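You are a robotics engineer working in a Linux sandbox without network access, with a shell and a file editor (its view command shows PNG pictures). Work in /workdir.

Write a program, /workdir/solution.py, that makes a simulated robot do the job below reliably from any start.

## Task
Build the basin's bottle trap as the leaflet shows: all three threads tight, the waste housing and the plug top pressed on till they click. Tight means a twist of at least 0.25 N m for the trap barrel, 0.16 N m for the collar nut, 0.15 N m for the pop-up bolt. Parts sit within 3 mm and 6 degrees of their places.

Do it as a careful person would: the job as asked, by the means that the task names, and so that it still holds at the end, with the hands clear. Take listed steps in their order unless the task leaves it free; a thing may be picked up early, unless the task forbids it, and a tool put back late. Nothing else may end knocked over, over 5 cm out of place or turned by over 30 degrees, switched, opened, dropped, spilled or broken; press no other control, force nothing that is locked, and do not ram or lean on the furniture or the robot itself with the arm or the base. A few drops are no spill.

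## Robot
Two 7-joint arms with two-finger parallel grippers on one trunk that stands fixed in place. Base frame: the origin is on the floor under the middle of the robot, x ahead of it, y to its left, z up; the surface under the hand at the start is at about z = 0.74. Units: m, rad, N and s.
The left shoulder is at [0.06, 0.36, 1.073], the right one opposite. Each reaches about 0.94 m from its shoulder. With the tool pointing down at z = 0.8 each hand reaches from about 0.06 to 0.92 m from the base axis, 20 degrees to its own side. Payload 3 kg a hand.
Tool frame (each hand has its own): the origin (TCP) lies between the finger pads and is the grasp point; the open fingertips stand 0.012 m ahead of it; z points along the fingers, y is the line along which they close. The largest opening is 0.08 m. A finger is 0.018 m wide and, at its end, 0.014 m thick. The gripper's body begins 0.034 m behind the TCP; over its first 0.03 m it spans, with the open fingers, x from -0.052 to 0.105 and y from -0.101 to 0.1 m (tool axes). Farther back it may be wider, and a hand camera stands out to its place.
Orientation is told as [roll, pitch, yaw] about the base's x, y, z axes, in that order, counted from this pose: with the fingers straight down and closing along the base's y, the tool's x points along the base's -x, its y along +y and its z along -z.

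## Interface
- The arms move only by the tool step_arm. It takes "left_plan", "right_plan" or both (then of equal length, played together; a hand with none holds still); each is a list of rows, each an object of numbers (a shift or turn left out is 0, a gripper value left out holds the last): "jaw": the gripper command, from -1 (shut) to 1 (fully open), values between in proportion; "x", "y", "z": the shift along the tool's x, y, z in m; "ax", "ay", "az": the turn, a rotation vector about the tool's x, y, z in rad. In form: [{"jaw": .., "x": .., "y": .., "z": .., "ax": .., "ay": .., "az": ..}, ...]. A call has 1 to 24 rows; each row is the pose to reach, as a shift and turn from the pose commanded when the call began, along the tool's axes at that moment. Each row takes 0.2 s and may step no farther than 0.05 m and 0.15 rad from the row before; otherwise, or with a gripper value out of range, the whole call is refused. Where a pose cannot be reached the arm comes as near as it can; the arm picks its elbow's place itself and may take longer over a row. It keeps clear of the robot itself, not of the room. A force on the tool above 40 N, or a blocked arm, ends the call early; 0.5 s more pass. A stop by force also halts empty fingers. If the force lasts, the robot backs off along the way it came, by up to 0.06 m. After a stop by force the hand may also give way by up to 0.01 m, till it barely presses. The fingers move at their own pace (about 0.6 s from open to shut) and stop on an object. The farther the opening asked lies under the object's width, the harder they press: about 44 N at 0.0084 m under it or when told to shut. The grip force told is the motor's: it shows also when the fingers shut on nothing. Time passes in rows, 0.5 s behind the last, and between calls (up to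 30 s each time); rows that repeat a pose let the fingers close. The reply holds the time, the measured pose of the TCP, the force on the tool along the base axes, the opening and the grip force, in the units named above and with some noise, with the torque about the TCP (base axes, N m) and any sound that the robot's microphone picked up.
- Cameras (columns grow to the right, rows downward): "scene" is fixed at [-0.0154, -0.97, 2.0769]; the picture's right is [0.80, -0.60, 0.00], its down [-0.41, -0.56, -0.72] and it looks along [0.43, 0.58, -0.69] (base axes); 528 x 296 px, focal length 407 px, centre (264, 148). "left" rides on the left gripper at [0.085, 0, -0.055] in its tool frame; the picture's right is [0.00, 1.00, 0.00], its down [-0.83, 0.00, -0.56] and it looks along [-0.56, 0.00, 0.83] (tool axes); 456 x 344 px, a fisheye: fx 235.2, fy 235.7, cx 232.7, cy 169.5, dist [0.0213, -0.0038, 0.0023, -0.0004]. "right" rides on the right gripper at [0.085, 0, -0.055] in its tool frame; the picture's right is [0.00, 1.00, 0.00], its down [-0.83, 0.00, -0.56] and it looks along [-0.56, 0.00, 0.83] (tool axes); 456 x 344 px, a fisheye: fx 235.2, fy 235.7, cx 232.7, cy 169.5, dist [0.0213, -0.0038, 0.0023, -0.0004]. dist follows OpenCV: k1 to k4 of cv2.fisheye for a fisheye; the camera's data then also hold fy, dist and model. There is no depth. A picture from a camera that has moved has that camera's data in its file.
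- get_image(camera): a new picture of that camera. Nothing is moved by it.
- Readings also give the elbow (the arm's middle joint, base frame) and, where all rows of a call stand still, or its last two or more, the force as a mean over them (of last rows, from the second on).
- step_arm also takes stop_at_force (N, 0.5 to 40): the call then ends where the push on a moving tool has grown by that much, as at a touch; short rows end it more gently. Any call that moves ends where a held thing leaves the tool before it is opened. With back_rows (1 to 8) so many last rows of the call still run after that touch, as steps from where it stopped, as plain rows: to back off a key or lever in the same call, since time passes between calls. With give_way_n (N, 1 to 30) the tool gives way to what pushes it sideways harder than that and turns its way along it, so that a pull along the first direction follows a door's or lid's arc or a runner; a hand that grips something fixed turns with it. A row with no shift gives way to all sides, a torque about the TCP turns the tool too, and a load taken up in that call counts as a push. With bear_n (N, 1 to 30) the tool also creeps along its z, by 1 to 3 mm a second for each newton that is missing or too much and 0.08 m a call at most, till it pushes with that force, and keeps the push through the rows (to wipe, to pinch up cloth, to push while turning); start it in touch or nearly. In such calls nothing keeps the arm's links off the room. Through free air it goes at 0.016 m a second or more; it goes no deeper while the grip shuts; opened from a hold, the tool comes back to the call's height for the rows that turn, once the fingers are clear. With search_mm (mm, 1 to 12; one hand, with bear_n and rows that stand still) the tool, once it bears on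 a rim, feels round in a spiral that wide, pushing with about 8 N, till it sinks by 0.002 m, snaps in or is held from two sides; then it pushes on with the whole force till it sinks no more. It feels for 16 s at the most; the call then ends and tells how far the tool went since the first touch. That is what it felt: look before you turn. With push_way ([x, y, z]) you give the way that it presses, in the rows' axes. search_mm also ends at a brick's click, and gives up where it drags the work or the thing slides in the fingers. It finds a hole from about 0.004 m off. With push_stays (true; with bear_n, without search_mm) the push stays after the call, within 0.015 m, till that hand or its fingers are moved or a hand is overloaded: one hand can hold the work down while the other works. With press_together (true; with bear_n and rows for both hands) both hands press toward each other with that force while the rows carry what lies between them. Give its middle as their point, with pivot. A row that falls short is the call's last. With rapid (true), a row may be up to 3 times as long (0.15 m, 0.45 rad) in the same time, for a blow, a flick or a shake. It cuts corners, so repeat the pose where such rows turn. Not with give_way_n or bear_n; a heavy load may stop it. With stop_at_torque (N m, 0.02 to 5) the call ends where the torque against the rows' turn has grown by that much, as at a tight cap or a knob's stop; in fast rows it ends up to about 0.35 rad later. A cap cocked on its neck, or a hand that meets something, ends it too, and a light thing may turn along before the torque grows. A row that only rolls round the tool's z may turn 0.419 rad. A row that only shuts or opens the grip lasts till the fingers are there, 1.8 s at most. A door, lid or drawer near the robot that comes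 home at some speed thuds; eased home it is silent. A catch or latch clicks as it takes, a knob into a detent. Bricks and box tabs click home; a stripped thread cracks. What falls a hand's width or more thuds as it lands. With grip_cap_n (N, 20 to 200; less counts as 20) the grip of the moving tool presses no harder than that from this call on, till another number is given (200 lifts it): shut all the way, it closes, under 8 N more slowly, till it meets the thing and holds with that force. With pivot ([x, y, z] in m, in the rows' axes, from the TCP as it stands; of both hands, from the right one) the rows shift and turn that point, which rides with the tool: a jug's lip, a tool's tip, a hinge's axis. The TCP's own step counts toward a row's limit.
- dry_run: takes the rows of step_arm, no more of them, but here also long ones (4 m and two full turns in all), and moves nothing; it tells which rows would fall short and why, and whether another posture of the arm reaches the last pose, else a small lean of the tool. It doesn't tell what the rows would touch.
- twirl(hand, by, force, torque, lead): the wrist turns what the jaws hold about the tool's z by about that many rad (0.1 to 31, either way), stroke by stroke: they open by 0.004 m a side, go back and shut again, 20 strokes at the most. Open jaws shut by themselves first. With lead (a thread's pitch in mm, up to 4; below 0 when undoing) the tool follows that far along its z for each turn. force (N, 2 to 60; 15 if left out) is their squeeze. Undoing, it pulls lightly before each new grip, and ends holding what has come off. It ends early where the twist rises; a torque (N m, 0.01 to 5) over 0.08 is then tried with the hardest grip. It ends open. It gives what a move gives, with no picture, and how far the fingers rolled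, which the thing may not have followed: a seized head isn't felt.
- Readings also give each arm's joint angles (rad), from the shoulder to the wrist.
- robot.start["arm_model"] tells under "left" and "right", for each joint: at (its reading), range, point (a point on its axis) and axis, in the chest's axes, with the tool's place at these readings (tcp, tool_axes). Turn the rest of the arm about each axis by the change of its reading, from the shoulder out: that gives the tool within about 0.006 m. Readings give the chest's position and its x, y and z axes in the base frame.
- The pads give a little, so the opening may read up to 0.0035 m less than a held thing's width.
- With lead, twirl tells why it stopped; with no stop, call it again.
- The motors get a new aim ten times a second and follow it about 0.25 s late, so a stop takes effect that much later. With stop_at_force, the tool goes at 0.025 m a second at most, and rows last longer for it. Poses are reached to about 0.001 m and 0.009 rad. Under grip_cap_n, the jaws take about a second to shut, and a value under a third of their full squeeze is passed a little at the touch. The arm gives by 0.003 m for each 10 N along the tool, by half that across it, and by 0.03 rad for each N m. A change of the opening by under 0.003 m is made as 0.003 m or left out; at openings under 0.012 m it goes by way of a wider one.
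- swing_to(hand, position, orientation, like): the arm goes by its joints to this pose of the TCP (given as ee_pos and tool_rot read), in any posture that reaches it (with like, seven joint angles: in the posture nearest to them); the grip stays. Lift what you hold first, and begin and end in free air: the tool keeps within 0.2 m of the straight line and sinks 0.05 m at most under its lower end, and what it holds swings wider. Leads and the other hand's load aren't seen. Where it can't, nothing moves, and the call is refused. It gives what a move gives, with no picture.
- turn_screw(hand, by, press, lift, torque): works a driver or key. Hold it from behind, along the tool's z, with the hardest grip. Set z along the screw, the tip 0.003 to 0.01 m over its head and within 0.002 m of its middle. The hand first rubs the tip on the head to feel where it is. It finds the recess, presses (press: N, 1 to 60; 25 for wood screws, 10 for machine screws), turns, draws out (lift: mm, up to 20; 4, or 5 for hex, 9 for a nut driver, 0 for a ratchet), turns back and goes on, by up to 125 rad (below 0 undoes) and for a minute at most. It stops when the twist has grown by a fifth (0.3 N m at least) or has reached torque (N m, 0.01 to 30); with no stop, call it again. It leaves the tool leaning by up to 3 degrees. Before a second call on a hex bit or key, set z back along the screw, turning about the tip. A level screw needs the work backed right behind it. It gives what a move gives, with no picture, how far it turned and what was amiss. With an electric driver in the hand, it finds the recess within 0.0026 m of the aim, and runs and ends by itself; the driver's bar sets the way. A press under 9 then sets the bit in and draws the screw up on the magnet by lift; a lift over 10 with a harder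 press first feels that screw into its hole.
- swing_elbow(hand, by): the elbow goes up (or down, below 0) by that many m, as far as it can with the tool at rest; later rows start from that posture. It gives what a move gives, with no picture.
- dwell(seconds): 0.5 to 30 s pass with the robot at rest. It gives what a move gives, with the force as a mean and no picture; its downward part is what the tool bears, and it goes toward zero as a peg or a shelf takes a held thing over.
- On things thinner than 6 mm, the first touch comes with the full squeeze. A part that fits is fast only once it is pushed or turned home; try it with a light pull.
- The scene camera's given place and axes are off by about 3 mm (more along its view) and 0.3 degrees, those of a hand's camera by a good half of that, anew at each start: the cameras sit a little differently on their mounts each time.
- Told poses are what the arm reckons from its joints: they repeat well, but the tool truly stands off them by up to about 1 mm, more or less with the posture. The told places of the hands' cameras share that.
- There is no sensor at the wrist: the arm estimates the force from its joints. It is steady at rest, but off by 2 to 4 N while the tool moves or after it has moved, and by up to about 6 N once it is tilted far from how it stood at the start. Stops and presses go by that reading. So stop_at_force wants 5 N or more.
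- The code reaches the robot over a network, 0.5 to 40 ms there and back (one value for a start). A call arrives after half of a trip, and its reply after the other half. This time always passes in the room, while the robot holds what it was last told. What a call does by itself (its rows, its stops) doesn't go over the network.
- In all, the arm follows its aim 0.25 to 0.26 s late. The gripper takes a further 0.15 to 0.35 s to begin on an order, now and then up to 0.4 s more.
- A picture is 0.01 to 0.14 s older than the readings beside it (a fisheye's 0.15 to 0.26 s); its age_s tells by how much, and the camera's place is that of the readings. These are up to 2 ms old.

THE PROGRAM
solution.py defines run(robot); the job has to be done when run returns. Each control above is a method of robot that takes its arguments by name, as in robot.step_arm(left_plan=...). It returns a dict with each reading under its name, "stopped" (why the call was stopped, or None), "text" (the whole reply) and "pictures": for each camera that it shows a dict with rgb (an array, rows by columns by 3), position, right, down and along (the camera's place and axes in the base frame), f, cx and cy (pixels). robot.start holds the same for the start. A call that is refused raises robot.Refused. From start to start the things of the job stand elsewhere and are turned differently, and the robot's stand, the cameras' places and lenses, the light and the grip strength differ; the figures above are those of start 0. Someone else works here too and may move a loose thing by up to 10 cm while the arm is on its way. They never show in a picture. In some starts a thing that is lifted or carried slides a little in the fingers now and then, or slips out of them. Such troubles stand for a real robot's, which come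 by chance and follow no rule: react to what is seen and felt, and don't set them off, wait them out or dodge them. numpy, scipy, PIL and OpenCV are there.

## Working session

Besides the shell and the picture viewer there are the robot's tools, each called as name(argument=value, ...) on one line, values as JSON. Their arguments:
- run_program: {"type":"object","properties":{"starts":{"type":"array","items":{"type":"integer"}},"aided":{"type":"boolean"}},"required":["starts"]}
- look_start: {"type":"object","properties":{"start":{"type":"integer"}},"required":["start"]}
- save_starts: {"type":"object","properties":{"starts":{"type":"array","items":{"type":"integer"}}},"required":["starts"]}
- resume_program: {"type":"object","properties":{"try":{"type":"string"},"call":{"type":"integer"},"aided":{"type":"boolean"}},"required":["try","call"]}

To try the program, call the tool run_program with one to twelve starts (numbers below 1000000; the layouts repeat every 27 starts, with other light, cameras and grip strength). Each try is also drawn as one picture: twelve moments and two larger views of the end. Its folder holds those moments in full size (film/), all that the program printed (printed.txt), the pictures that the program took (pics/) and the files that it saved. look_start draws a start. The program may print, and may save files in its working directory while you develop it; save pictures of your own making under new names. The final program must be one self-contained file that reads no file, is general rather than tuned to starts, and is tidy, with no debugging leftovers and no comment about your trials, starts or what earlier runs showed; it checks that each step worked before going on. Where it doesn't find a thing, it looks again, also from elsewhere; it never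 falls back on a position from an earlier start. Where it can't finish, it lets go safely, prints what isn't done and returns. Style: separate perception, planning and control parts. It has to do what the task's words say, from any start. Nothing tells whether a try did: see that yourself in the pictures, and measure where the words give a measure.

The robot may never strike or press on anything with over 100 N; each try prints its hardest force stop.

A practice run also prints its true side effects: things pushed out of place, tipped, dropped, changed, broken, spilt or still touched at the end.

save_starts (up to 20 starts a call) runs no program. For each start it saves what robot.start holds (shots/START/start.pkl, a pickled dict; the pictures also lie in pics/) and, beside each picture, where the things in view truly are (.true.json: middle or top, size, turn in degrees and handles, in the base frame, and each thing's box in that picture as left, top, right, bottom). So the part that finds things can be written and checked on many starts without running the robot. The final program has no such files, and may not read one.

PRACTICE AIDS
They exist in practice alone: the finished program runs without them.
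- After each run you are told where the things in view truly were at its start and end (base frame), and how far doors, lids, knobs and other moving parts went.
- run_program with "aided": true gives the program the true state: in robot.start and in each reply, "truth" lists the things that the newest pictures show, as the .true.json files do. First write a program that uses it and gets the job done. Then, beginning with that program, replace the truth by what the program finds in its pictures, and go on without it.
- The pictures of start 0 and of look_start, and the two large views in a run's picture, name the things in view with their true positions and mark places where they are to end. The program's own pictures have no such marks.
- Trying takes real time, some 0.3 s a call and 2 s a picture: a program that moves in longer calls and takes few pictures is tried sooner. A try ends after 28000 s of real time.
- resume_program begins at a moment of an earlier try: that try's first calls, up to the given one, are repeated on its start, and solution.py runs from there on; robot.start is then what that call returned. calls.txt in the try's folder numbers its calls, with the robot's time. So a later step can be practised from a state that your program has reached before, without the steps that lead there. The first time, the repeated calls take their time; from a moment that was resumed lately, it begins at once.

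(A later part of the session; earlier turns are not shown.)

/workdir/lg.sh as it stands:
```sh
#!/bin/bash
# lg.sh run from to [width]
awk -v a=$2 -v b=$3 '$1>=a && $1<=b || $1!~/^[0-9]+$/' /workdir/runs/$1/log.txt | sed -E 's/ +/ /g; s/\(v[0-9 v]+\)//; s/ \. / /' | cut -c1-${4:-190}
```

run_program(starts=[372,377,362,353,359,360,364,365,367,369,373,375], aided=true)

```text
start 372: the program ran to its end; ended at 1343 s after 907 calls; force stops 0; side effects: none; picture: runs/060_start372/film.png
truly, at the start (base frame, m): hair sieve middle [0.668, 0.247, 0.777], turned -87.0 degrees; base seal middle [0.672, 0.155, 0.759], turned -90.0 degrees; dip tube middle [0.851, 0.358, 0.797], turned -128.0 degrees; tube washer middle [0.711, 0.09, 0.751], turned -117.0 degrees; waste gasket middle [0.672, -0.205, 0.76], turned -90.0 degrees; strainer flange middle [0.827, -0.159, 0.757], turned 91.0 degrees; trap barrel middle [0.603, 0.043, 0.767], turned -7.0 degrees; collar nut middle [0.732, -0.083, 0.758], turned -95.0 degrees; waste housing middle [0.806, -0.063, 0.769], turned -98.0 degrees; pop-up bolt middle [0.744, -0.157, 0.759], turned -43.0 degrees; plug top middle [0.752, -0.32, 0.758], turned 14.0 degrees; trap base middle [0.74, 0.02, 0.776], turned -90.0 degrees; grey draining board middle [0.74, 0.02, 0.755], turned -90.0 degrees
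truly, at the end (base frame, m): base seal middle [0.741, 0.02, 0.792], turned -22.0 degrees; dip tube middle [0.741, 0.02, 0.859], turned -72.0 degrees; waste gasket middle [0.741, 0.02, 0.933], turned -116.0 degrees; strainer flange middle [0.741, 0.02, 0.931], turned 66.0 degrees; trap barrel middle [0.736, 0.036, 0.831], turned 106.0 degrees; collar nut middle [0.741, 0.02, 0.867], turned -20.0 degrees; waste housing middle [0.741, 0.02, 0.913], turned -122.0 degrees; pop-up bolt middle [0.741, 0.02, 0.941], turned 95.0 degrees; plug top middle [0.741, 0.02, 0.971], turned 48.0 degrees
[300] The barrel is tight with a twist of 0.47 N m
[520] The nut is tight with a twist of 0.23 N m
[814] The bolt is tight with a twist of 0.20 N m
[839] While fitting the plug: the plug is not where it was
[907] The trap is built

start 377: the program ran to its end; ended at 1638 s after 1075 calls; force stops 0; side effects: none; picture: runs/060_start377/film.png
truly, at the start (base frame, m): hair sieve middle [0.78, 0.048, 0.777], turned -81.0 degrees; base seal middle [0.672, 0.105, 0.759], turned -90.0 degrees; dip tube middle [0.818, 0.318, 0.797], turned -157.0 degrees; tube washer middle [0.659, 0.066, 0.751], turned 117.0 degrees; waste gasket middle [0.672, -0.255, 0.76], turned -90.0 degrees; strainer flange middle [0.788, -0.226, 0.757], turned 156.0 degrees; trap barrel middle [0.748, 0.215, 0.772], turned 109.0 degrees; collar nut middle [0.631, -0.153, 0.758], turned 23.0 degrees; waste housing middle [0.824, -0.078, 0.769], turned 170.0 degrees; pop-up bolt middle [0.741, -0.107, 0.759], turned 168.0 degrees; plug top middle [0.815, -0.399, 0.758], turned 123.0 degrees; trap base middle [0.74, -0.03, 0.776], turned -90.0 degrees; grey draining board middle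 [0.74, -0.03, 0.755], turned -90.0 degrees
truly, at the end (base frame, m): base seal middle [0.742, -0.03, 0.792], turned 53.0 degrees; dip tube middle [0.741, -0.03, 0.859], turned 41.0 degrees; waste gasket middle [0.741, -0.029, 0.933], turned -119.0 degrees; strainer flange middle [0.741, -0.03, 0.931], turned 131.0 degrees; trap barrel middle [0.732, -0.045, 0.831], turned -120.0 degrees; collar nut middle [0.741, -0.03, 0.867], turned -90.0 degrees; waste housing middle [0.741, -0.03, 0.913], turned 145.0 degrees; pop-up bolt middle [0.741, -0.03, 0.941], turned -178.0 degrees; plug top middle [0.741, -0.03, 0.971], turned 126.0 degrees
[66] While moving the housing aside: stopped in row 1 (right hand): the held thing left the tool; the commanded pose is now the measured one
[294] While fitting the barrel: something is in the part's way
[432] The barrel is tight with a twist of 0.33 N m
[627] The nut is tight with a twist of 0.46 N m
[769] While fitting the bolt: stopped in row 17 (left hand): the held thing left the tool; the commanded pose is now the measured one
[830] While fitting the bolt: the flange is not to be seen under the bolt
[1007] The bolt is tight with a twist of 0.23 N m
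[1075] The trap is built

start 362: the program ran to its end; ended at 1048 s after 848 calls; force stops 0; side effects: bt base tipped; picture: runs/060_start362/film.png
truly, at the start (base frame, m): hair sieve middle [0.747, 0.27, 0.777], turned 23.0 degrees; base seal middle [0.672, 0.105, 0.759], turned -90.0 degrees; dip tube middle [0.765, 0.402, 0.756], turned 179.0 degrees; tube washer middle [0.766, 0.171, 0.751], turned 87.0 degrees; waste gasket middle [0.672, -0.255, 0.76], turned -90.0 degrees; strainer flange middle [0.779, -0.261, 0.757], turned 62.0 degrees; trap barrel middle [0.877, 0.276, 0.77], turned 36.0 degrees; collar nut middle [0.641, -0.009, 0.758], turned 72.0 degrees; waste housing middle [0.751, -0.163, 0.769], turned -109.0 degrees; pop-up bolt middle [0.678, -0.149, 0.759], turned 106.0 degrees; plug top middle [0.815, -0.36, 0.758], turned -166.0 degrees; trap base middle [0.74, -0.03, 0.776], turned -90.0 degrees; grey draining board middle [0.74, -0.03, 0.755], turned -90.0 degrees
truly, at the end (base frame, m): base seal middle [0.656, 0.285, 0.776], turned -128.0 degrees; dip tube middle [0.765, 0.402, 0.756], turned 179.0 degrees; tube washer middle [0.766, 0.171, 0.751], turned 87.0 degrees; waste gasket middle [0.672, -0.255, 0.76], turned -90.0 degrees; strainer flange middle [0.779, -0.261, 0.757], turned 62.0 degrees; trap barrel middle [0.701, 0.271, 0.773], turned 52.0 degrees; collar nut middle [0.641, -0.009, 0.758], turned 72.0 degrees; waste housing middle [0.751, -0.163, 0.769], turned -109.0 degrees; pop-up bolt middle [0.678, -0.148, 0.759], turned 106.0 degrees; plug top middle [0.815, -0.36, 0.758], turned -166.0 degrees; trap base middle [0.642, 0.295, 0.776], turned -128.0 degrees
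[211] While fitting the barrel: something is in the part's way
[296] While fitting the barrel: the seal is not to be seen
[350] While fitting the barrel: the seal is not to be seen
[405] While fitting the barrel: the seal is not to be seen
[460] While fitting the barrel: the seal is not to be seen
[515] While fitting the barrel: the seal is not to be seen
[569] While fitting the barrel: the seal is not to be seen
[625] While fitting the barrel: the seal is not to be seen
[679] While fitting the barrel: the seal is not to be seen
[734] While fitting the barrel: the seal is not to be seen
[789] While fitting the barrel: the seal is not to be seen
[844] While fitting the barrel: the seal is not to be seen
[844] Stopping: gave up fitting the barrel
[848] Not done: seal, barrel, tube, washer, nut, housing, gasket, flange, bolt, plug

start 353: the program ran to its end; ended at 1336 s after 868 calls; force stops 0; side effects: none; picture: runs/060_start353/film.png
truly, at the start (base frame, m): hair sieve middle [0.666, -0.069, 0.777], turned 59.0 degrees; base seal middle [0.672, 0.105, 0.759], turned -90.0 degrees; dip tube middle [0.797, 0.175, 0.797], turned 73.0 degrees; tube washer middle [0.817, -0.04, 0.751], turned 170.0 degrees; waste gasket middle [0.672, -0.255, 0.76], turned -90.0 degrees; strainer flange middle [0.771, -0.279, 0.757], turned 0.0 degrees; trap barrel middle [0.608, 0.266, 0.768], turned -28.0 degrees; collar nut middle [0.604, -0.402, 0.755], turned -91.0 degrees; waste housing middle [0.811, 0.096, 0.769], turned 107.0 degrees; pop-up bolt middle [0.723, -0.374, 0.759], turned 71.0 degrees; plug top middle [0.849, -0.385, 0.758], turned -70.0 degrees; trap base middle [0.74, -0.03, 0.776], turned -90.0 degrees; grey draining board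 middle [0.74, -0.03, 0.755], turned -90.0 degrees
truly, at the end (base frame, m): base seal middle [0.74, -0.03, 0.792], turned 0.0 degrees; dip tube middle [0.74, -0.028, 0.859], turned -173.0 degrees; waste gasket middle [0.74, -0.028, 0.933], turned -125.0 degrees; strainer flange middle [0.74, -0.028, 0.931], turned -35.0 degrees; trap barrel middle [0.734, -0.013, 0.831], turned 112.0 degrees; collar nut middle [0.74, -0.029, 0.867], turned 104.0 degrees; waste housing middle [0.74, -0.028, 0.913], turned 74.0 degrees; pop-up bolt middle [0.74, -0.028, 0.941], turned -52.0 degrees; plug top middle [0.74, -0.028, 0.971], turned -66.0 degrees
[59] While moving the washer aside: something is in the fingers' way
[293] The barrel is tight with a twist of 0.49 N m
[509] The nut is tight with a twist of 0.22 N m
[802] The bolt is tight with a twist of 0.23 N m
[868] The trap is built

start 359: the program ran to its end; ended at 1435 s after 922 calls; force stops 0; side effects: none; picture: runs/060_start359/film.png
truly, at the start (base frame, m): hair sieve middle [0.738, 0.355, 0.774], turned -29.0 degrees; base seal middle [0.672, 0.105, 0.759], turned -90.0 degrees; dip tube middle [0.841, 0.181, 0.797], turned 174.0 degrees; tube washer middle [0.872, 0.235, 0.75], turned 95.0 degrees; waste gasket middle [0.672, -0.255, 0.76], turned -90.0 degrees; strainer flange middle [0.628, -0.379, 0.757], turned -4.0 degrees; trap barrel middle [0.724, 0.199, 0.772], turned 176.0 degrees; collar nut middle [0.735, -0.177, 0.758], turned 104.0 degrees; waste housing middle [0.821, -0.082, 0.769], turned 72.0 degrees; pop-up bolt middle [0.74, -0.089, 0.759], turned -37.0 degrees; plug top middle [0.656, -0.078, 0.758], turned -23.0 degrees; trap base middle [0.74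, -0.03, 0.776], turned -90.0 degrees; grey draining board middle [0.74, -0.03, 0.755], turned -90.0 degrees; bottle trap leaflet middle [1.01, -0.105, 0.873], turned -89.0 degrees
truly, at the end (base frame, m): base seal middle [0.74, -0.03, 0.792], turned 33.0 degrees; dip tube middle [0.739, -0.03, 0.859], turned 38.0 degrees; waste gasket middle [0.74, -0.029, 0.933], turned -121.0 degrees; strainer flange middle [0.739, -0.03, 0.931], turned -33.0 degrees; trap barrel middle [0.734, -0.046, 0.831], turned -110.0 degrees; collar nut middle [0.74, -0.03, 0.867], turned -11.0 degrees; waste housing middle [0.739, -0.03, 0.913], turned 58.0 degrees; pop-up bolt middle [0.739, -0.03, 0.941], turned -111.0 degrees; plug top middle [0.739, -0.03, 0.971], turned -23.0 degrees
[160] While fitting the seal: stopped in row 11 (right hand): the held thing left the tool; the commanded pose is now the measured one
[334] The barrel is tight with a twist of 0.33 N m
[551] The nut is tight with a twist of 0.38 N m
[857] The bolt is tight with a twist of 0.22 N m
[922] The trap is built

start 360: the program ran to its end; ended at 1375 s after 863 calls; force stops 0; side effects: none; picture: runs/060_start360/film.png
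truly, at the start (base frame, m): hair sieve middle [0.883, 0.32, 0.773], turned 166.0 degrees; base seal middle [0.672, 0.105, 0.759], turned -90.0 degrees; dip tube middle [0.767, 0.247, 0.797], turned -178.0 degrees; tube washer middle [0.684, 0.196, 0.751], turned 15.0 degrees; waste gasket middle [0.672, -0.255, 0.76], turned -90.0 degrees; strainer flange middle [0.802, -0.255, 0.757], turned -90.0 degrees; trap barrel middle [0.636, 0.297, 0.771], turned -165.0 degrees; collar nut middle [0.73, -0.187, 0.758], turned 88.0 degrees; waste housing middle [0.618, -0.057, 0.769], turned -24.0 degrees; pop-up bolt middle [0.802, -0.037, 0.759], turned 45.0 degrees; plug top middle [0.748, -0.388, 0.758], turned 163.0 degrees; trap base middle [0.74, -0.03, 0.776], turned -90.0 degrees; grey draining board middle [0.74, -0.03, 0.755], turned -90.0 degrees
truly, at the end (base frame, m): base seal middle [0.74, -0.03, 0.792], turned -90.0 degrees; dip tube middle [0.74, -0.031, 0.859], turned -114.0 degrees; waste gasket middle [0.74, -0.031, 0.933], turned -119.0 degrees; strainer flange middle [0.74, -0.03, 0.931], turned -116.0 degrees; trap barrel middle [0.736, -0.014, 0.831], turned 104.0 degrees; collar nut middle [0.74, -0.03, 0.867], turned -139.0 degrees; waste housing middle [0.74, -0.031, 0.913], turned -52.0 degrees; pop-up bolt middle [0.74, -0.031, 0.941], turned 138.0 degrees; plug top middle [0.74, -0.031, 0.971], turned -162.0 degrees
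[301] The barrel is tight with a twist of 0.46 N m
[519] The nut is tight with a twist of 0.27 N m
[798] The bolt is tight with a twist of 0.21 N m
[863] The trap is built

start 364: the program ran to its end; ended at 1317 s after 833 calls; force stops 0; side effects: none; picture: runs/060_start364/film.png
truly, at the start (base frame, m): hair sieve middle [0.769, 0.139, 0.777], turned 150.0 degrees; base seal middle [0.672, 0.105, 0.759], turned -90.0 degrees; dip tube middle [0.761, 0.253, 0.797], turned 14.0 degrees; tube washer middle [0.815, -0.049, 0.751], turned 123.0 degrees; waste gasket middle [0.672, -0.255, 0.76], turned -90.0 degrees; strainer flange middle [0.821, -0.273, 0.757], turned -4.0 degrees; trap barrel middle [0.618, 0.03, 0.77], turned 167.0 degrees; collar nut middle [0.633, -0.121, 0.758], turned -132.0 degrees; waste housing middle [0.728, -0.142, 0.769], turned 138.0 degrees; pop-up bolt middle [0.734, -0.28, 0.759], turned 123.0 degrees; plug top middle [0.812, -0.379, 0.758], turned 116.0 degrees; trap base middle [0.74, -0.03, 0.776], turned -90.0 degrees; grey draining board middle [0.74, -0.03, 0.755], turned -90.0 degrees
truly, at the end (base frame, m): base seal middle [0.74, -0.03, 0.792], turned -86.0 degrees; dip tube middle [0.74, -0.031, 0.859], turned -28.0 degrees; waste gasket middle [0.74, -0.031, 0.933], turned -115.0 degrees; strainer flange middle [0.74, -0.031, 0.931], turned -30.0 degrees; trap barrel middle [0.734, -0.014, 0.831], turned 109.0 degrees; collar nut middle [0.74, -0.031, 0.867], turned -21.0 degrees; waste housing middle [0.74, -0.031, 0.913], turned 113.0 degrees; pop-up bolt middle [0.74, -0.031, 0.941], turned 175.0 degrees; plug top middle [0.74, -0.031, 0.971], turned 115.0 degrees
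[254] The barrel is tight with a twist of 0.46 N m
[469] The nut is tight with a twist of 0.25 N m
[771] The bolt is tight with a twist of 0.23 N m
[833] The trap is built

start 365: the program ran to its end; ended at 1507 s after 1055 calls; force stops 1, the hardest at 60 N; side effects: none; picture: runs/060_start365/film.png
truly, at the start (base frame, m): hair sieve middle [0.76, 0.199, 0.777], turned -81.0 degrees; base seal middle [0.672, 0.205, 0.759], turned -90.0 degrees; dip tube middle [0.646, 0.29, 0.797], turned -7.0 degrees; tube washer middle [0.782, 0.447, 0.749], turned -14.0 degrees; waste gasket middle [0.672, -0.155, 0.76], turned -90.0 degrees; strainer flange middle [0.802, -0.155, 0.757], turned -90.0 degrees; trap barrel middle [0.617, 0.385, 0.77], turned 173.0 degrees; collar nut middle [0.647, 0.044, 0.758], turned -94.0 degrees; waste housing middle [0.634, -0.236, 0.77], turned -51.0 degrees; pop-up bolt middle [0.742, -0.008, 0.759], turned -124.0 degrees; plug top middle [0.796, -0.282, 0.758], turned 149.0 degrees; trap base middle [0.74, 0.07, 0.776], turned -90.0 degrees; grey draining board middle [0.74, 0.07, 0.755], turned -90.0 degrees
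truly, at the end (base frame, m): base seal middle [0.672, -0.021, 0.796], turned 179.0 degrees; dip tube middle [0.668, -0.029, 0.863], turned -4.0 degrees; tube washer middle [0.844, 0.216, 0.743], turned 40.0 degrees; waste gasket middle [0.615, -0.245, 0.76], turned -88.0 degrees; strainer flange middle [0.745, -0.24, 0.757], turned -88.0 degrees; trap barrel middle [0.686, -0.021, 0.836], turned 19.0 degrees; collar nut middle [0.582, -0.048, 0.758], turned -92.0 degrees; waste housing middle [0.58, -0.327, 0.769], turned -49.0 degrees; pop-up bolt middle [0.677, -0.168, 0.759], turned 58.0 degrees; plug top middle [0.744, -0.367, 0.758], turned 152.0 degrees
[255] While fitting the barrel: stopped in row 7 (left hand): the held thing left the tool; the commanded pose is now the measured one
[290] While fitting the barrel: something is in the fingers' way
[326] While fitting the barrel: something is in the fingers' way
[359] While fitting the barrel: something is in the fingers' way
[450] The barrel is tight with a twist of 0.59 N m
[539] While fitting the washer: the washer does not sit right on the trap
[578] While fitting the washer: stopped in row 11 (left hand): the force on the tool passed its limit at 60 N (the readings are from after the stop); the commanded pose is now 
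[604] While fitting the washer: the tube is not to be seen under the washer
[607] While fitting the washer: stopped in row 8 (left hand): the held thing left the tool; the commanded pose is now the measured one
[662] While fitting the washer: the washer is not to be seen
[718] While fitting the washer: the washer is not to be seen
[773] While fitting the washer: the washer is not to be seen
[829] While fitting the washer: the washer is not to be seen
[884] While fitting the washer: the washer is not to be seen
[940] While fitting the washer: the washer is not to be seen
[995] While fitting the washer: the washer is not to be seen
[1051] While fitting the washer: the washer is not to be seen
[1051] Stopping: gave up fitting the washer
[1055] Not done: washer, nut, housing, gasket, flange, bolt, plug

start 367: the program ran to its end; ended at 1487 s after 983 calls; force stops 0; side effects: none; picture: runs/060_start367/film.png
truly, at the start (base frame, m): hair sieve middle [0.746, 0.216, 0.777], turned -50.0 degrees; base seal middle [0.672, 0.105, 0.759], turned -90.0 degrees; dip tube middle [0.73, 0.039, 0.797], turned 155.0 degrees; tube washer middle [0.614, 0.132, 0.751], turned -80.0 degrees; waste gasket middle [0.672, -0.255, 0.76], turned -90.0 degrees; strainer flange middle [0.797, -0.122, 0.757], turned 73.0 degrees; trap barrel middle [0.736, 0.345, 0.769], turned -146.0 degrees; collar nut middle [0.672, -0.165, 0.758], turned -90.0 degrees; waste housing middle [0.66, -0.053, 0.769], turned 84.0 degrees; pop-up bolt middle [0.768, -0.19, 0.759], turned -120.0 degrees; plug top middle [0.767, -0.304, 0.758], turned -14.0 degrees; trap base middle [0.74, -0.03, 0.776], turned -90.0 degrees; grey draining board middle [0.74, -0.03, 0.755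], turned -90.0 degrees; bottle trap leaflet middle [1.015, -0.118, 0.873], turned -96.0 degrees
truly, at the end (base frame, m): base seal middle [0.74, -0.03, 0.792], turned -50.0 degrees; dip tube middle [0.741, -0.029, 0.859], turned -75.0 degrees; waste gasket middle [0.741, -0.029, 0.933], turned -139.0 degrees; strainer flange middle [0.741, -0.029, 0.931], turned 48.0 degrees; trap barrel middle [0.734, -0.014, 0.831], turned 113.0 degrees; collar nut middle [0.741, -0.029, 0.867], turned -51.0 degrees; waste housing middle [0.741, -0.029, 0.913], turned 62.0 degrees; pop-up bolt middle [0.741, -0.029, 0.941], turned -86.0 degrees; plug top middle [0.741, -0.029, 0.971], turned 4.0 degrees
[178] While fitting the barrel: the left arm fell short of its aim
[333] The barrel is tight with a twist of 0.34 N m
[562] The nut is tight with a twist of 0.22 N m
[633] While fitting the gasket: stopped in row 15 (right hand): the held thing left the tool; the commanded pose is now the measured one
[682] No view from there: the left hand has no free way
[916] The bolt is tight with a twist of 0.20 N m
[983] The trap is built

start 369: the program ran to its end; ended at 1723 s after 1159 calls; force stops 0; side effects: none; picture: runs/060_start369/film.png
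truly, at the start (base frame, m): hair sieve middle [0.632, 0.028, 0.777], turned -145.0 degrees; base seal middle [0.672, 0.105, 0.759], turned -90.0 degrees; dip tube middle [0.827, 0.15, 0.797], turned 58.0 degrees; tube washer middle [0.74, 0.157, 0.751], turned -114.0 degrees; waste gasket middle [0.672, -0.255, 0.76], turned -90.0 degrees; strainer flange middle [0.63, -0.082, 0.757], turned -64.0 degrees; trap barrel middle [0.671, 0.296, 0.772], turned 149.0 degrees; collar nut middle [0.803, 0.061, 0.758], turned 60.0 degrees; waste housing middle [0.805, -0.12, 0.769], turned 146.0 degrees; pop-up bolt middle [0.735, -0.186, 0.759], turned 65.0 degrees; plug top middle [0.778, -0.356, 0.758], turned -100.0 degrees; trap base middle [0.74, -0.03, 0.776], turned -90.0 degrees; grey draining board middle [0.74, -0.03, 0.755], turned -90.0 degrees
truly, at the end (base frame, m): base seal middle [0.741, -0.03, 0.792], turned 78.0 degrees; dip tube middle [0.741, -0.029, 0.859], turned 168.0 degrees; waste gasket middle [0.741, -0.029, 0.933], turned 8.0 degrees; strainer flange middle [0.741, -0.029, 0.931], turned -86.0 degrees; trap barrel middle [0.735, -0.046, 0.831], turned -109.0 degrees; collar nut middle [0.74, -0.029, 0.867], turned -175.0 degrees; waste housing middle [0.741, -0.029, 0.913], turned 124.0 degrees; pop-up bolt middle [0.741, -0.029, 0.941], turned 175.0 degrees; plug top middle [0.741, -0.029, 0.971], turned -78.0 degrees
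[315] While fitting the barrel: the barrel took a twist of only 0.06 N m
[424] The barrel is tight with a twist of 0.33 N m
[525] While fitting the washer: the washer does not sit right on the trap
[731] The nut is tight with a twist of 0.23 N m
[810] While fitting the gasket: stopped in row 15 (right hand): the held thing left the tool; the commanded pose is now the measured one
[1086] The bolt is tight with a twist of 0.27 N m
[1159] The trap is built

start 373: the program ran to its end; ended at 1776 s after 1156 calls; force stops 0; side effects: none; picture: runs/060_start373/film.png
truly, at the start (base frame, m): hair sieve middle [0.811, 0.258, 0.777], turned -66.0 degrees; base seal middle [0.672, 0.205, 0.759], turned -90.0 degrees; dip tube middle [0.84, 0.4, 0.797], turned 31.0 degrees; tube washer middle [0.813, 0.023, 0.751], turned 139.0 degrees; waste gasket middle [0.672, -0.155, 0.76], turned -90.0 degrees; strainer flange middle [0.634, 0.035, 0.757], turned 124.0 degrees; trap barrel middle [0.682, 0.381, 0.772], turned -7.0 degrees; collar nut middle [0.731, -0.239, 0.758], turned 123.0 degrees; waste housing middle [0.818, -0.207, 0.769], turned -80.0 degrees; pop-up bolt middle [0.739, -0.064, 0.759], turned 151.0 degrees; plug top middle [0.824, -0.308, 0.756], turned -137.0 degrees; trap base middle [0.74, 0.07, 0.776], turned -90.0 degrees
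truly, at the end (base frame, m): base seal middle [0.741, 0.07, 0.792], turned -146.0 degrees; dip tube middle [0.742, 0.07, 0.859], turned 53.0 degrees; waste gasket middle [0.741, 0.07, 0.933], turned -115.0 degrees; strainer flange middle [0.741, 0.071, 0.931], turned 95.0 degrees; trap barrel middle [0.737, 0.053, 0.831], turned -103.0 degrees; collar nut middle [0.741, 0.07, 0.867], turned 171.0 degrees; waste housing middle [0.742, 0.07, 0.913], turned -64.0 degrees; pop-up bolt middle [0.742, 0.07, 0.941], turned -172.0 degrees; plug top middle [0.742, 0.07, 0.971], turned -45.0 degrees
[376] The barrel is tight with a twist of 0.41 N m
[456] While fitting the washer: the washer does not sit right on the trap
[521] While fitting the washer: the washer does not sit right on the trap
[592] While fitting the washer: the washer does not sit right on the trap
[789] The nut is tight with a twist of 0.24 N m
[806] While fitting the housing: the housing is not where it was
[1083] The bolt is tight with a twist of 0.20 N m
[1156] The trap is built

start 375: the program ran to its end; ended at 1546 s after 1010 calls; force stops 0; side effects: none; picture: runs/060_start375/film.png
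truly, at the start (base frame, m): hair sieve middle [0.653, 0.021, 0.777], turned -165.0 degrees; base seal middle [0.672, 0.205, 0.759], turned -90.0 degrees; dip tube middle [0.65, 0.389, 0.797], turned 136.0 degrees; tube washer middle [0.872, 0.384, 0.75], turned 124.0 degrees; waste gasket middle [0.672, -0.155, 0.76], turned -90.0 degrees; strainer flange middle [0.806, -0.19, 0.757], turned 93.0 degrees; trap barrel middle [0.812, 0.27, 0.772], turned -177.0 degrees; collar nut middle [0.62, 0.131, 0.758], turned 159.0 degrees; waste housing middle [0.817, 0.082, 0.769], turned -88.0 degrees; pop-up bolt middle [0.855, -0.257, 0.759], turned 145.0 degrees; plug top middle [0.761, -0.299, 0.758], turned -30.0 degrees; trap base middle [0.74, 0.07, 0.776], turned -90.0 degrees; grey draining board middle [0.74, 0.07, 0.755], turned -90.0 degrees
truly, at the end (base frame, m): base seal middle [0.741, 0.07, 0.792], turned -134.0 degrees; dip tube middle [0.74, 0.07, 0.859], turned 68.0 degrees; waste gasket middle [0.74, 0.07, 0.933], turned -115.0 degrees; strainer flange middle [0.74, 0.069, 0.931], turned 144.0 degrees; trap barrel middle [0.741, 0.087, 0.831], turned 90.0 degrees; collar nut middle [0.741, 0.069, 0.867], turned 111.0 degrees; waste housing middle [0.74, 0.07, 0.913], turned -115.0 degrees; pop-up bolt middle [0.74, 0.07, 0.941], turned 154.0 degrees; plug top middle [0.74, 0.07, 0.971], turned -33.0 degrees
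[323] The barrel is tight with a twist of 0.40 N m
[583] The nut is tight with a twist of 0.28 N m
[684] While fitting the flange: the flange is not where it was
[934] The bolt is tight with a twist of 0.24 N m
[1010] The trap is built
```

```bash
cd /workdir; ./lg.sh 060_start362 100 260 230 | grep -v '_leave\|swing' | grep -v 'refit barrel' | head -90
```

```text
 100 164 fit_held seal <-0.0 27.2 14.0 t180.0 x180>  -> (0.7468 <-0.2 27.3 14.0 t179.8 x-180>) d[-0.0002, 0.0001, 0.0] a0.003 mid[0.6721, 0.1056, 0.7891] TRUTH [0.672, 0.105, 0.79] t0 y-91.0 
 100 164 hold_as right <-0.2 27.3 14.0 t179.8 x-180>
 100 164 put_on right seal [24]
 100 164 travel right <720.3 -49.4 846.0 t179.8 x134>
 103 167 travel right <739.8 -57.9 846.0 t179.8 x-180>
 106 170 fit_held seal <-0.2 27.3 14.0 t179.8 x-180>  -> (0.7181 <-0.3 27.3 14.1 t179.8 x-180>) d[-0.0001, 0.0001, 0.0001] a0.001 mid[0.7393, -0.0307, 0.8343] TRUTH [0.739, -0.032, 0.835] t0 y-91.0 
 106 170 hold_as right <-0.3 27.3 14.1 t179.8 x-180>
 106 170 fit_slid seal <-0.2 27.3 14.0 t179.8 x-180>  -> (0.7203 <-0.5 27.4 14.2 t179.7 x-180>) d[-0.0003, 0.0002, 0.0002] a0.002 mid[0.7395, -0.0307, 0.8341] TRUTH [0.739, -0.032, 0.835] t0 y-91.0 
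 106 170 aim_at base  ((seal <740.9 -30.3 832.0 t0.3 x-46>) (seal <739.3 -30.7 831.9 t0.0 x-0>)) -> True <740.6 -29.4 747.3 t0.3 x-0>TRUTH [0.74, -0.03, 0.776] t0 y-90.0 
 106 170 lower right <740.4 -56.4 816.0 t179.8 x-180> 0.002 inf
 107 173 feel right <740.4 -56.4 821.0 t179.8 x-180> -> 0.001013 at<740.6 -55.7 821.7 t179.8 x-180> F[0.6, 0.4, 0.3] 
 109 176 feel right <740.4 -56.4 812.0 t179.8 x-180> 0.003 -> 0.004072 at<740.3 -56.5 816.1 t179.5 x-180> F[1.0, -0.4, 6.5] 
 109 176 sink right <740.4 -56.4 816.0 t179.8 x-180> 0.005 0.004 -> 7.011e-05 
 109 176 let_go right 0.0125
 112 179 look_at [0.7407, -0.0291, 0.7948] 0.13 2 
 112 179 travel right <737.6 -17.2 847.6 t180.0 x-75> 0.08
 116 185 fit_on_trap seal  -> (0.6127 <741.1 -29.4 788.4 t0.2 x-0>) mid[0.7411, -0.0294, 0.7908] TRUTH [0.74, -0.03, 0.792] t0 y-91.0 
 116 185 ===== barrel real488 cpu57
 116 185 inspect barrel
 116 185 look_at [0.8621, 0.2663, 0.7758] 0.16
 116 185 travel left <833.8 266.3 848.2 t162.0 x180> 0.08
 121 193 travel left <848.0 290.8 848.2 t162.0 x120> 0.08
 124 196 to_trap barrel -> None 
 124 196 move_aside barrel
 124 196 inspect barrel
 124 196 to_free_spot -> Carry(4.3 left G<-4.6 4.6 69.5 t90.0 x135>w0.04) 
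 124 196 travel left <851.8 209.6 871.1 t156.4 x125> 0.052 (barrel)
 128 203 travel left <866.2 223.5 825.3 t156.4 x125> 0.052 (barrel)
 131 206 take left barrel G<-4.6 4.6 69.5 t90.0 x135>w0.04
 135 213 feel left <881.5 237.2 777.4 t159.7 x125> -> 0.0006594 at<881.4 236.7 776.9 t159.3 x125> F[0.3, 1.0, 1.6] 
 137 215 grip left 0.04 200 -> None w0.0388 f43.1 
 139 217 fit_held barrel <69.5 0.0 6.5 t90.0 x90>  -> (0.6292 <69.1 -0.1 6.6 t90.1 x90>) d[-0.0004, -0.0001, 0.0001] a0.002 mid[0.877, 0.2759, 0.7961] TRUTH [0.877, 0.277, 0.799] t94 y36.0 
 139 217 hold_as left <69.1 -0.1 6.6 t90.1 x90>
 139 217 set_down left [41]
 139 217 travel left <711.8 224.6 814.8 t144.3 x126>
 142 224 feel left <711.8 224.6 778.8 t144.3 x126> 0.003 -> 0.000659 at<712.4 224.5 779.0 t144.3 x126> F[-0.6, 1.4, 1.2] 
 142 224 let_go left 0.049
 145 227 inspect barrel
 145 227 to_trap barrel -> Carry(2.3 left G<-1.4 2.4 73.7 t115.0 x-60>w0.04) 
 145 227 travel left <728.4 173.7 862.4 t148.7 x-47> 0.052 (barrel)
 150 237 travel left <724.4 199.4 819.7 t148.7 x-47> 0.052 (barrel)
 153 239 take left barrel G<-1.4 2.4 73.7 t115.0 x-60>w0.04
 156 245 feel left <722.1 221.6 776.6 t145.6 x-46> -> 0.0005978 at<722.0 221.0 776.5 t145.6 x-45> F[-1.1, 0.9, 0.6] 
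 158 248 grip left 0.04 200 -> None w0.0388 f42.5 
 160 249 fit_held barrel <-65.7 -0.0 33.6 t115.0 x-76>  -> (0.331 <-65.2 0.1 33.9 t115.3 x-76>) d[0.0005, 0.0001, 0.0003] a0.006 mid[0.7158, 0.2628, 0.8029] TRUTH [0.713, 0.266, 0.801] t92 y36.0 
 160 249 hold_as left <-65.2 0.1 33.9 t115.3 x-76>
 160 249 put_on left barrel [24]
 160 249 travel left <741.8 -26.4 905.4 t115.3 x-105>
 165 262 travel left <739.6 -26.5 905.4 t115.3 x-60>
 168 264 fit_held barrel <-65.2 0.1 33.9 t115.3 x-76>  -> (0.4118 <-64.9 0.2 34.3 t115.6 x-76>) d[0.0003, 0.0002, 0.0004] a0.006 mid[0.7581, -0.0294, 0.8679] TRUTH [0.758, -0.031, 0.863] t2 y-1.0 
 168 264 hold_as left <-64.9 0.2 34.3 t115.6 x-76>
 168 264 fit_slid barrel <-65.2 0.1 33.9 t115.3 x-76>  -> (0.4731 <-77.8 0.7 48.4 t117.8 x-75>) d[-0.0126, 0.0006, 0.0145] a0.044 mid[0.7606, -0.0347, 0.8505] TRUTH [0.758, -0.031, 0.863] t2 y-1.0 
 168 264 aim_at base  ((barrel <740.2 -29.4 831.7 t0.6 x-46>) (barrel <740.6 -29.6 831.9 t0.3 x0>)) -> False <740.6 -29.4 747.3 t0.3 x-0>TRUTH [0.74, -0.03, 0.776] t0 y-90.0 
 168 264 lower left <739.7 -26.4 874.3 t115.6 x-60> 0.003 0.0018
 169 269 feel left <739.7 -26.4 880.3 t115.6 x-60> -> 0.0008354 at<739.4 -27.0 880.8 t115.4 x-60> F[-0.2, -0.2, -0.4] 
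 172 272 feel left <739.7 -26.4 870.3 t115.6 x-60> 0.003 -> 0.008876 at<739.9 -26.1 879.2 t115.8 x-60> F[1.2, 1.0, -1.1] 
 172 272 sink left <739.7 -26.4 874.3 t115.6 x-60> 0.006 0.004 -> 0.004869 
 174 274 feel left <741.0 -26.4 880.3 t115.6 x-60> -> 0.0009765 at<740.8 -25.4 880.4 t115.4 x-60> F[0.3, 0.5, -3.1] 
 177 277 feel left <741.0 -26.4 870.3 t115.6 x-60> 0.003 -> 0.00858 at<740.7 -26.7 878.9 t115.4 x-60> F[-1.0, -0.5, -1.7] 
 177 277 sink left <741.0 -26.4 874.3 t115.6 x-60> 0.006 0.004 -> 0.004569 
 179 278 feel left <738.4 -26.4 880.3 t115.6 x-60> -> 0.001464 at<739.6 -26.5 881.1 t115.8 x-60> F[1.1, -0.6, -4.7] 
 182 282 feel left <738.4 -26.4 870.3 t115.6 x-60> 0.003 -> 0.008271 at<738.3 -26.2 878.6 t115.6 x-60> F[1.7, 0.6, -0.7] 
 182 282 sink left <738.4 -26.4 874.3 t115.6 x-60> 0.006 0.004 -> 0.004269 
 184 284 feel left <740.3 -25.2 880.3 t115.6 x-60> -> 0.001301 at<739.1 -25.3 880.8 t115.6 x-58> F[-1.0, -0.5, -2.2] 
 188 288 feel left <740.3 -25.2 870.3 t115.6 x-60> 0.003 -> 0.008435 at<739.9 -26.2 878.7 t115.5 x-60> F[-2.6, -1.4, -0.6] 
 188 288 sink left <740.3 -25.2 874.3 t115.6 x-60> 0.006 0.004 -> 0.004369 
 190 290 feel left <739.0 -27.5 880.3 t115.6 x-60> -> 0.001478 at<739.8 -26.5 881.1 t115.9 x-60> F[-2.6, -0.4, -4.0] 
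 193 293 feel left <739.0 -27.5 870.3 t115.6 x-60> 0.003 -> 0.008515 at<739.8 -27.1 878.8 t115.4 x-60> F[-0.5, -0.9, -0.3] 
 193 293 sink left <739.0 -27.5 874.3 t115.6 x-60> 0.006 0.004 -> 0.004469 
 195 295 feel left <739.0 -25.2 880.3 t115.6 x-60> -> 0.0006097 at<739.4 -25.7 880.4 t115.6 x-59> F[0.2, -1.3, -2.2] 
 198 299 feel left <739.0 -25.2 870.3 t115.6 x-60> 0.003 -> 0.008272 at<738.9 -25.4 878.6 t115.9 x-60> F[-0.1, -0.2, 0.2] 
 198 299 sink left <739.0 -25.2 874.3 t115.6 x-60> 0.006 0.004 -> 0.004269 
 200 300 feel left <740.3 -27.5 880.3 t115.6 x-60> -> 0.001033 at<739.8 -26.7 879.9 t115.7 x-60> F[-1.5, 1.4, -1.5] 
 203 304 feel left <740.3 -27.5 870.3 t115.6 x-60> 0.003 -> 0.00858 at<740.2 -27.9 878.9 t115.3 x-60> F[-0.7, -0.3, 0.2] 
 203 304 sink left <740.3 -27.5 874.3 t115.6 x-60> 0.006 0.004 -> 0.004569 
 205 306 feel left <741.9 -25.1 880.3 t115.6 x-60> -> 0.001751 at<741.8 -26.8 880.5 t115.7 x-59> F[-2.6, -2.3, -2.3] 
 209 310 feel left <741.9 -25.1 870.3 t115.6 x-60> 0.003 -> 0.008875 at<741.7 -25.3 879.2 t115.6 x-60> F[-1.6, -1.1, -0.2] 
 209 310 sink left <741.9 -25.1 874.3 t115.6 x-60> 0.006 0.004 -> 0.004869 
 211 312 feel left <737.4 -27.7 880.3 t115.6 x-60> -> 0.003281 at<739.9 -25.6 880.9 t115.5 x-61> F[0.4, 1.2, -1.6] 
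 211 312 PRINT While fitting the barrel: something is in the part's way
 211 312 recover
 212 313 set_down left
 212 313 travel left <723.5 229.2 807.1 t145.1 x-30>
 218 331 feel left <723.5 229.2 771.1 t145.1 x-30> 0.003 -> 0.005481 at<724.0 228.7 776.5 t145.1 x-30> F[0.9, 2.0, 1.6] 
 218 331 let_go left 0.049
 221 334 check_last_step
 221 334 look_at [0.7407, -0.0291, 0.7948] 0.13 2 ()
 221 334 travel left <730.1 -22.9 847.6 t180.0 x-30> 0.08
 225 340 travel left <734.6 -39.7 847.6 t180.0 x60> 0.08
 228 344 fit_on_trap seal  -> (0 <742.4 -28.3 782.9 t37.0 x-8>) mid[0.7436, -0.0274, 0.7848] TRUTH [0.656, 0.285, 0.776] t90 y-128.0 
```

```bash
cd /workdir && ./lg.sh 060_start362 116 160 230 | grep 'refit barrel'; ./lg.sh 060_start362 228 300 230 | grep -v '_leave\|swing\|travel' | head -30
```

```text
 124 196 refit barrel <840.6 295.0 778.5 t94.3 x38>  -> (0.607 <842.4 295.7 777.6 t93.7 x37>) mid[0.8762, 0.2762, 0.7688] TRUTH [0.877, 0.276, 0.77] t94 y36.0 
 124 196 refit barrel <842.4 295.7 777.6 t93.7 x37>  -> (0.6076 <842.4 295.7 777.6 t93.7 x37>) mid[0.8762, 0.2762, 0.7688] TRUTH [0.877, 0.276, 0.77] t94 y36.0 
 124 196 refit barrel <842.4 295.7 777.6 t93.0 x-143>  -> (0.4488 <842.5 295.7 777.2 t93.1 x-145>) mid[0.8491, 0.2565, 0.7725] TRUTH [0.877, 0.276, 0.77] t94 y36.0 
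 128 203 refit barrel <842.4 295.7 778.0 t93.7 x37>  -> (0.6342 <842.9 295.5 775.9 t93.9 x37>) mid[0.8763, 0.2757, 0.766] TRUTH [0.877, 0.276, 0.77] t94 y36.0 
 131 206 refit barrel <842.9 295.5 775.9 t93.9 x37>  -> (0.669 <843.2 295.5 776.1 t94.0 x37>) mid[0.8765, 0.2757, 0.7662] TRUTH [0.877, 0.276, 0.77] t94 y36.0 
 145 227 refit barrel <674.7 282.8 778.1 t93.0 x36>  -> (0.6657 <677.9 285.4 775.9 t92.8 x36>) mid[0.7125, 0.2663, 0.7696] TRUTH [0.712, 0.267, 0.772] t93 y36.0 
 150 237 refit barrel <677.9 285.4 777.9 t92.8 x36>  -> (0.4082 <680.5 282.7 777.8 t93.0 x35>) mid[0.7151, 0.2631, 0.773] TRUTH [0.712, 0.267, 0.772] t93 y36.0 
 153 239 refit barrel <680.5 282.7 777.8 t93.0 x35>  -> (0.3815 <680.6 282.6 777.9 t93.0 x35>) mid[0.7152, 0.2631, 0.7731] TRUTH [0.712, 0.267, 0.772] t93 y36.0 
 228 344 fit_on_trap seal  -> (0 <742.4 -28.3 782.9 t37.0 x-8>) mid[0.7436, -0.0274, 0.7848] TRUTH [0.656, 0.285, 0.776] t90 y-128.0 
 228 344 look_at [0.7407, -0.0291, 0.7948] 0.13 4 
 234 352 fit_on_trap seal  -> (0 <741.9 -28.5 782.0 t34.7 x-6>) mid[0.743, -0.0277, 0.7839] TRUTH [0.656, 0.285, 0.776] t90 y-128.0 cpu3
 234 352 relocate seal <740.3 -31.2 748.0 t0.0 x0>
 234 352 look_at [0.7407, -0.0291, 0.7948] 0.13 3 ()
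 244 368 fit_on_trap seal  -> (0 <742.1 -28.4 782.3 t34.5 x-7>) mid[0.7432, -0.0275, 0.7843] TRUTH [0.656, 0.285, 0.776] t90 y-128.0 cpu2
 244 368 find seal <740.3 -31.2 748.0 t0.0 x0>
 244 368 look_at [0.7403, -0.0312, 0.778] 0.25
 250 377 search seal  [0.6103, -0.1612] [0.8703, 0.0988] -> (0 None) 
 274 402 search seal  [0.5128, -0.5012] [0.9678, 0.4388] -> (0 None) 
 296 422 search seal  [0.5128, -0.5012] [0.9678, 0.4388] -> (0 None) 
 296 422 PRINT While fitting the barrel: the seal is not to be seen
 296 422 recover
 296 422 relocate seal None
 296 422 look_at [0.7407, -0.0291, 0.7948] 0.13 3 ()
```

```bash
cd /workdir && ./lg.sh 060_start365 500 612 230 | grep -v '_leave\|swing' | head -90
```

```text
 501 846 refit washer <782.0 447.1 744.9 t16.1 x-87>  -> (0.7478 <782.0 447.7 745.1 t16.2 x-87>) mid[0.782, 0.4486, 0.7483] TRUTH [0.782, 0.448, 0.749] t18 y-14.0 
 501 846 take left washer G<-4.5 -16.6 15.8 t180.0 x-15>w0.0048
 505 852 feel left <765.2 455.6 759.3 t163.8 x-103> -> 0.0007705 at<764.8 454.9 759.3 t163.6 x-103> F[2.1, -1.4, -1.5] 
 507 855 grip left 0.0048 20 -> None w0.0046 f21.6 
 509 856 fit_held washer <-0.0 -17.2 15.8 t180.0 x-15>  -> (0.621 <-0.4 -16.8 15.7 t179.8 x-15>) d[-0.0004, 0.0004, -0.0001] a0.003 mid[0.782, 0.4488, 0.7791] TRUTH [0.782, 0.448, 0.779] t18 y-12.0 
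 509 856 hold_as left <-0.4 -16.8 15.7 t179.8 x-15>
 509 856 put_on left washer [24]
 509 856 travel left <736.2 86.2 945.7 t179.8 x-166>
 512 861 travel left <725.9 78.1 945.7 t179.8 x-120>
 515 864 fit_held washer <-0.4 -16.8 15.7 t179.8 x-15>  -> (0.6224 <-0.5 -16.8 15.6 t179.9 x-15>) d[-0.0001, -0.0, -0.0001] a0.003 mid[0.7412, 0.0703, 0.9343] TRUTH [0.741, 0.069, 0.935] t2 y-32.0 
 515 864 hold_as left <-0.5 -16.8 15.6 t179.9 x-15>
 515 864 fit_slid washer <-0.4 -16.8 15.7 t179.8 x-15>  -> (0.6403 <-0.6 -16.9 15.5 t179.2 x-15>) d[-0.0003, -0.0001, -0.0001] a0.014 mid[0.7413, 0.0704, 0.9343] TRUTH [0.741, 0.069, 0.935] t2 y-32.0 
 515 864 aim_at tube  ((washer <741.6 70.8 929.5 t0.2 x-150>) (washer <741.3 70.3 930.9 t0.2 x-106>)) -> True <740.3 69.9 810.1 t0.2 x-0>TRUTH [0.74, 0.069, 0.859] t0 y-8.0 
 515 864 hook_over left <725.2 77.8 920.0 t179.9 x-120> <740.0 69.9 904.4 t0.0 x-105>
 517 867 feel left <729.1 75.7 936.3 t170.2 x-120> -> 0.001166 at<728.2 75.1 936.7 t170.3 x-120> F[1.2, -1.6, 0.2] 
 521 870 feel left <729.1 75.7 926.3 t170.2 x-120> 0.003 -> 0.0003855 at<728.8 75.6 926.5 t170.3 x-120> F[1.1, -1.9, 0.9] 
 521 870 sink left <729.1 75.7 926.3 t170.2 x-120> 0.01 0 -> 0.0002167 
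 522 871 feel left <727.5 76.6 925.3 t170.2 x-120> 0.002 -> 0.0009224 at<727.4 76.1 924.5 t170.3 x-120> F[1.7, -1.5, 0.2] 
 523 873 feel left <726.3 77.2 922.0 t175.4 x-120> 0.002 -> 0.0005745 at<726.5 77.7 921.7 t175.2 x-120> F[1.1, -1.4, -0.6] 
 525 876 feel left <726.3 77.2 916.0 t175.4 x-120> 0.002 -> 0.004742 at<726.3 77.2 920.7 t175.4 x-120> F[0.0, -1.7, 1.9] 
 525 876 let_go left 0.0125
 528 879 look_at [0.74, 0.0699, 0.8738] 0.13 2 
 528 879 travel left <728.1 73.0 926.6 t180.0 x-15> 0.08
 533 891 fit_on_trap washer  -> (0.763 <740.1 70.5 900.6 t17.2 x1>) mid[0.741, 0.07, 0.9038] TRUTH [0.741, 0.069, 0.904] t17 y-30.0 
 533 891 look_at [0.74, 0.0699, 0.8738] 0.13 4 
 533 891 travel left <736.8 58.0 926.6 t180.0 x75> 0.08
 536 896 travel left <736.0 72.2 927.8 t162.0 x150> 0.08
 539 900 fit_on_trap washer  -> (0.7745 <740.1 70.5 900.7 t17.1 x1>) mid[0.741, 0.07, 0.904] TRUTH [0.741, 0.069, 0.904] t17 y-30.0 
 539 900 PRINT While fitting the washer: the washer does not sit right on the trap
 539 900 recover
 539 900 relocate washer <740.1 70.5 900.7 t17.1 x1>
 539 900 look_at [0.74, 0.0699, 0.8738] 0.13 3 ()
 539 900 travel left <750.6 63.7 926.6 t180.0 x150> 0.08
 542 904 travel left <746.1 80.5 926.6 t180.0 x-120> 0.08
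 545 908 travel left <729.3 76.0 926.6 t180.0 x-30> 0.08
 549 918 fit_on_trap washer  -> (0.741 <740.1 70.4 900.5 t17.1 x1>) mid[0.741, 0.0699, 0.9038] TRUTH [0.741, 0.069, 0.904] t17 y-30.0 
 549 918 ===== washer real1804 cpu189
 549 918 look_at [0.74, 0.0699, 0.8738] 0.13 2 ()
 549 918 travel left <729.3 76.0 926.6 t180.0 x-30> 0.08
 552 921 travel left <733.8 59.2 926.6 t180.0 x60> 0.08
 555 925 fit_on_trap washer  -> (0.7468 <740.0 70.2 900.5 t16.5 x2>) mid[0.7409, 0.0697, 0.9038] TRUTH [0.741, 0.069, 0.904] t17 y-30.0 
 555 925 look_at [0.74, 0.0699, 0.8738] 0.13 4 
 555 925 travel left <750.6 63.7 926.6 t180.0 x150> 0.08
 558 930 travel left <746.1 80.5 926.6 t180.0 x-120> 0.08
 561 934 fit_on_trap washer  -> (0.744 <740.1 70.3 900.6 t16.5 x2>) mid[0.741, 0.0699, 0.9039] TRUTH [0.741, 0.069, 0.904] t17 y-30.0 cpu2
 561 934 inspect washer
 561 934 to_trap washer -> None 
 561 934 move_aside washer
 561 934 inspect washer
 561 934 to_free_spot -> Carry(2.8 left G<-18.4 9.7 15.6 t163.5 x62>w0.0048) 
 561 934 travel left <726.3 77.4 1021.5 t180.0 x63> 0.0152 (washer)
 567 950 travel left <726.3 77.4 971.5 t180.0 x63> 0.0152 (washer)
 570 952 take left washer G<-18.4 9.7 15.6 t163.5 x62>w0.0048
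 573 957 feel left <726.4 77.3 921.5 t179.3 x63> -> 0.0003854 at<726.4 77.5 921.2 t179.2 x63> F[0.9, -3.2, -0.7] 
 574 960 grip left 0.0048 20 -> None w0.0049 f21.1 
 576 962 fit_held washer <0.0 15.5 20.9 t163.5 x61>  -> (0.552 <-0.2 15.2 20.7 t163.5 x61>) d[-0.0002, -0.0003, -0.0002] a0.001 mid[0.7411, 0.0701, 0.9345] TRUTH [0.741, 0.069, 0.935] t15 y-29.0 
 576 962 fit_slid washer <0.0 15.5 20.9 t163.5 x61>  -> (0.5811 <-1.3 15.3 21.2 t166.7 x61>) d[-0.0013, -0.0002, 0.0003] a0.058 mid[0.7405, 0.0692, 0.934] TRUTH [0.741, 0.069, 0.935] t15 y-29.0 
 576 962 hold_as left <-0.2 15.2 20.7 t163.5 x61>
 576 962 set_down left ()
 576 962 travel left <632.8 -41.7 793.4 t163.5 x63>
 578 966 STOPPED stopped in row 11 (left hand): the force on the tool passed its limit at 60 N (the readings are from after the stop); the commanded pose is now the measured one
 578 966 PRINT While fitting the washer: stopped in row 11 (left hand): the force on the tool passed its limit at 60 N (the readings are from after the stop); the commanded pose is now the measured one
 578 966 recover
 578 966 set_down left
 578 966 travel left <736.3 228.9 793.4 t163.5 x63>
 582 975 feel left <736.3 228.9 757.4 t163.5 x63> 0.003 -> 0.007194 at<735.9 229.4 764.6 t163.7 x63> F[2.3, -1.0, 0.3] 
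 582 975 let_go left 0.0125
 585 978 refit washer <754.0 219.9 747.9 t0.0 x1>  -> (0.784 <755.9 220.6 747.9 t0.0 x1>) mid[0.7559, 0.2206, 0.7513] TRUTH [0.756, 0.22, 0.751] t0 y-28.0 
 585 978 ===== washer real1910 cpu197
 585 978 inspect washer
 585 978 to_trap washer -> Carry(0.0 left G<4.5 16.6 15.8 t180.0 x165>w0.0048) 
 585 978 travel left <760.1 237.3 863.7 t180.0 x166> 0.0152 (washer)
 589 985 refit washer <755.9 220.6 747.9 t0.0 x1>  -> (0.7879 <755.8 220.5 747.9 t0.0 x1>) mid[0.7558, 0.2205, 0.7513] TRUTH [0.756, 0.22, 0.751] t0 y-28.0 
 589 985 travel left <760.1 237.3 813.7 t180.0 x166> 0.0152 (washer)
 592 987 refit washer <755.8 220.5 747.9 t0.0 x1>  -> (0.8079 <755.5 220.8 747.9 t0.0 x1>) mid[0.7555, 0.2208, 0.7513] TRUTH [0.756, 0.22, 0.751] t0 y-28.0 
 592 987 take left washer G<4.5 16.6 15.8 t180.0 x165>w0.0048
 594 992 feel left <759.8 237.4 763.7 t180.0 x166> -> 0.0007267 at<759.9 236.8 763.4 t180.0 x166> F[1.5, -1.9, 0.1] 
 596 995 grip left 0.0048 20 -> None w0.0041 f20.4 
 598 997 fit_held washer <-0.0 -17.2 15.8 t180.0 x165>  -> (0.6584 <-0.2 -17.1 15.8 t179.8 x165>) d[-0.0002, 0.0001, -0.0] a0.004 mid[0.7554, 0.2216, 0.7815] TRUTH [0.756, 0.221, 0.782] t0 y-28.0 
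 598 997 hold_as left <-0.2 -17.1 15.8 t179.8 x165>
 598 997 put_on left washer [24]
 598 997 travel left <731.1 84.5 945.9 t179.8 x-149>
 601 1001 travel left <744.3 86.4 945.9 t179.8 x165>
 604 1004 fit_held washer <-0.2 -17.1 15.8 t179.8 x165>  -> (0.6398 <-0.2 -17.1 15.8 t179.7 x165>) d[-0.0001, 0.0, -0.0] a0.002 mid[0.7404, 0.0705, 0.9343] TRUTH [0.74, 0.07, 0.935] t0 y-28.0 
 604 1004 hold_as left <-0.2 -17.1 15.8 t179.7 x165>
 604 1004 fit_slid washer <-0.2 -17.1 15.8 t179.8 x165>  -> (0.6618 <-1.2 -17.5 16.7 t178.8 x165>) d[-0.0011, -0.0004, 0.0009] a0.017 mid[0.7412, 0.0699, 0.9333] TRUTH [0.74, 0.07, 0.935] t0 y-28.0 
 604 1004 aim_at tube  ((washer <740.2 69.3 929.7 t0.2 x46>) (washer <740.4 70.5 930.9 t0.2 x0>)) -> False <740.3 69.9 810.1 t0.2 x-0>TRUTH [0.668, -0.029, 0.863] t12 y-4.0 
 604 1004 PRINT While fitting the washer: the tube is not to be seen under the washer
 604 1004 recover
 605 1006 set_down left
```

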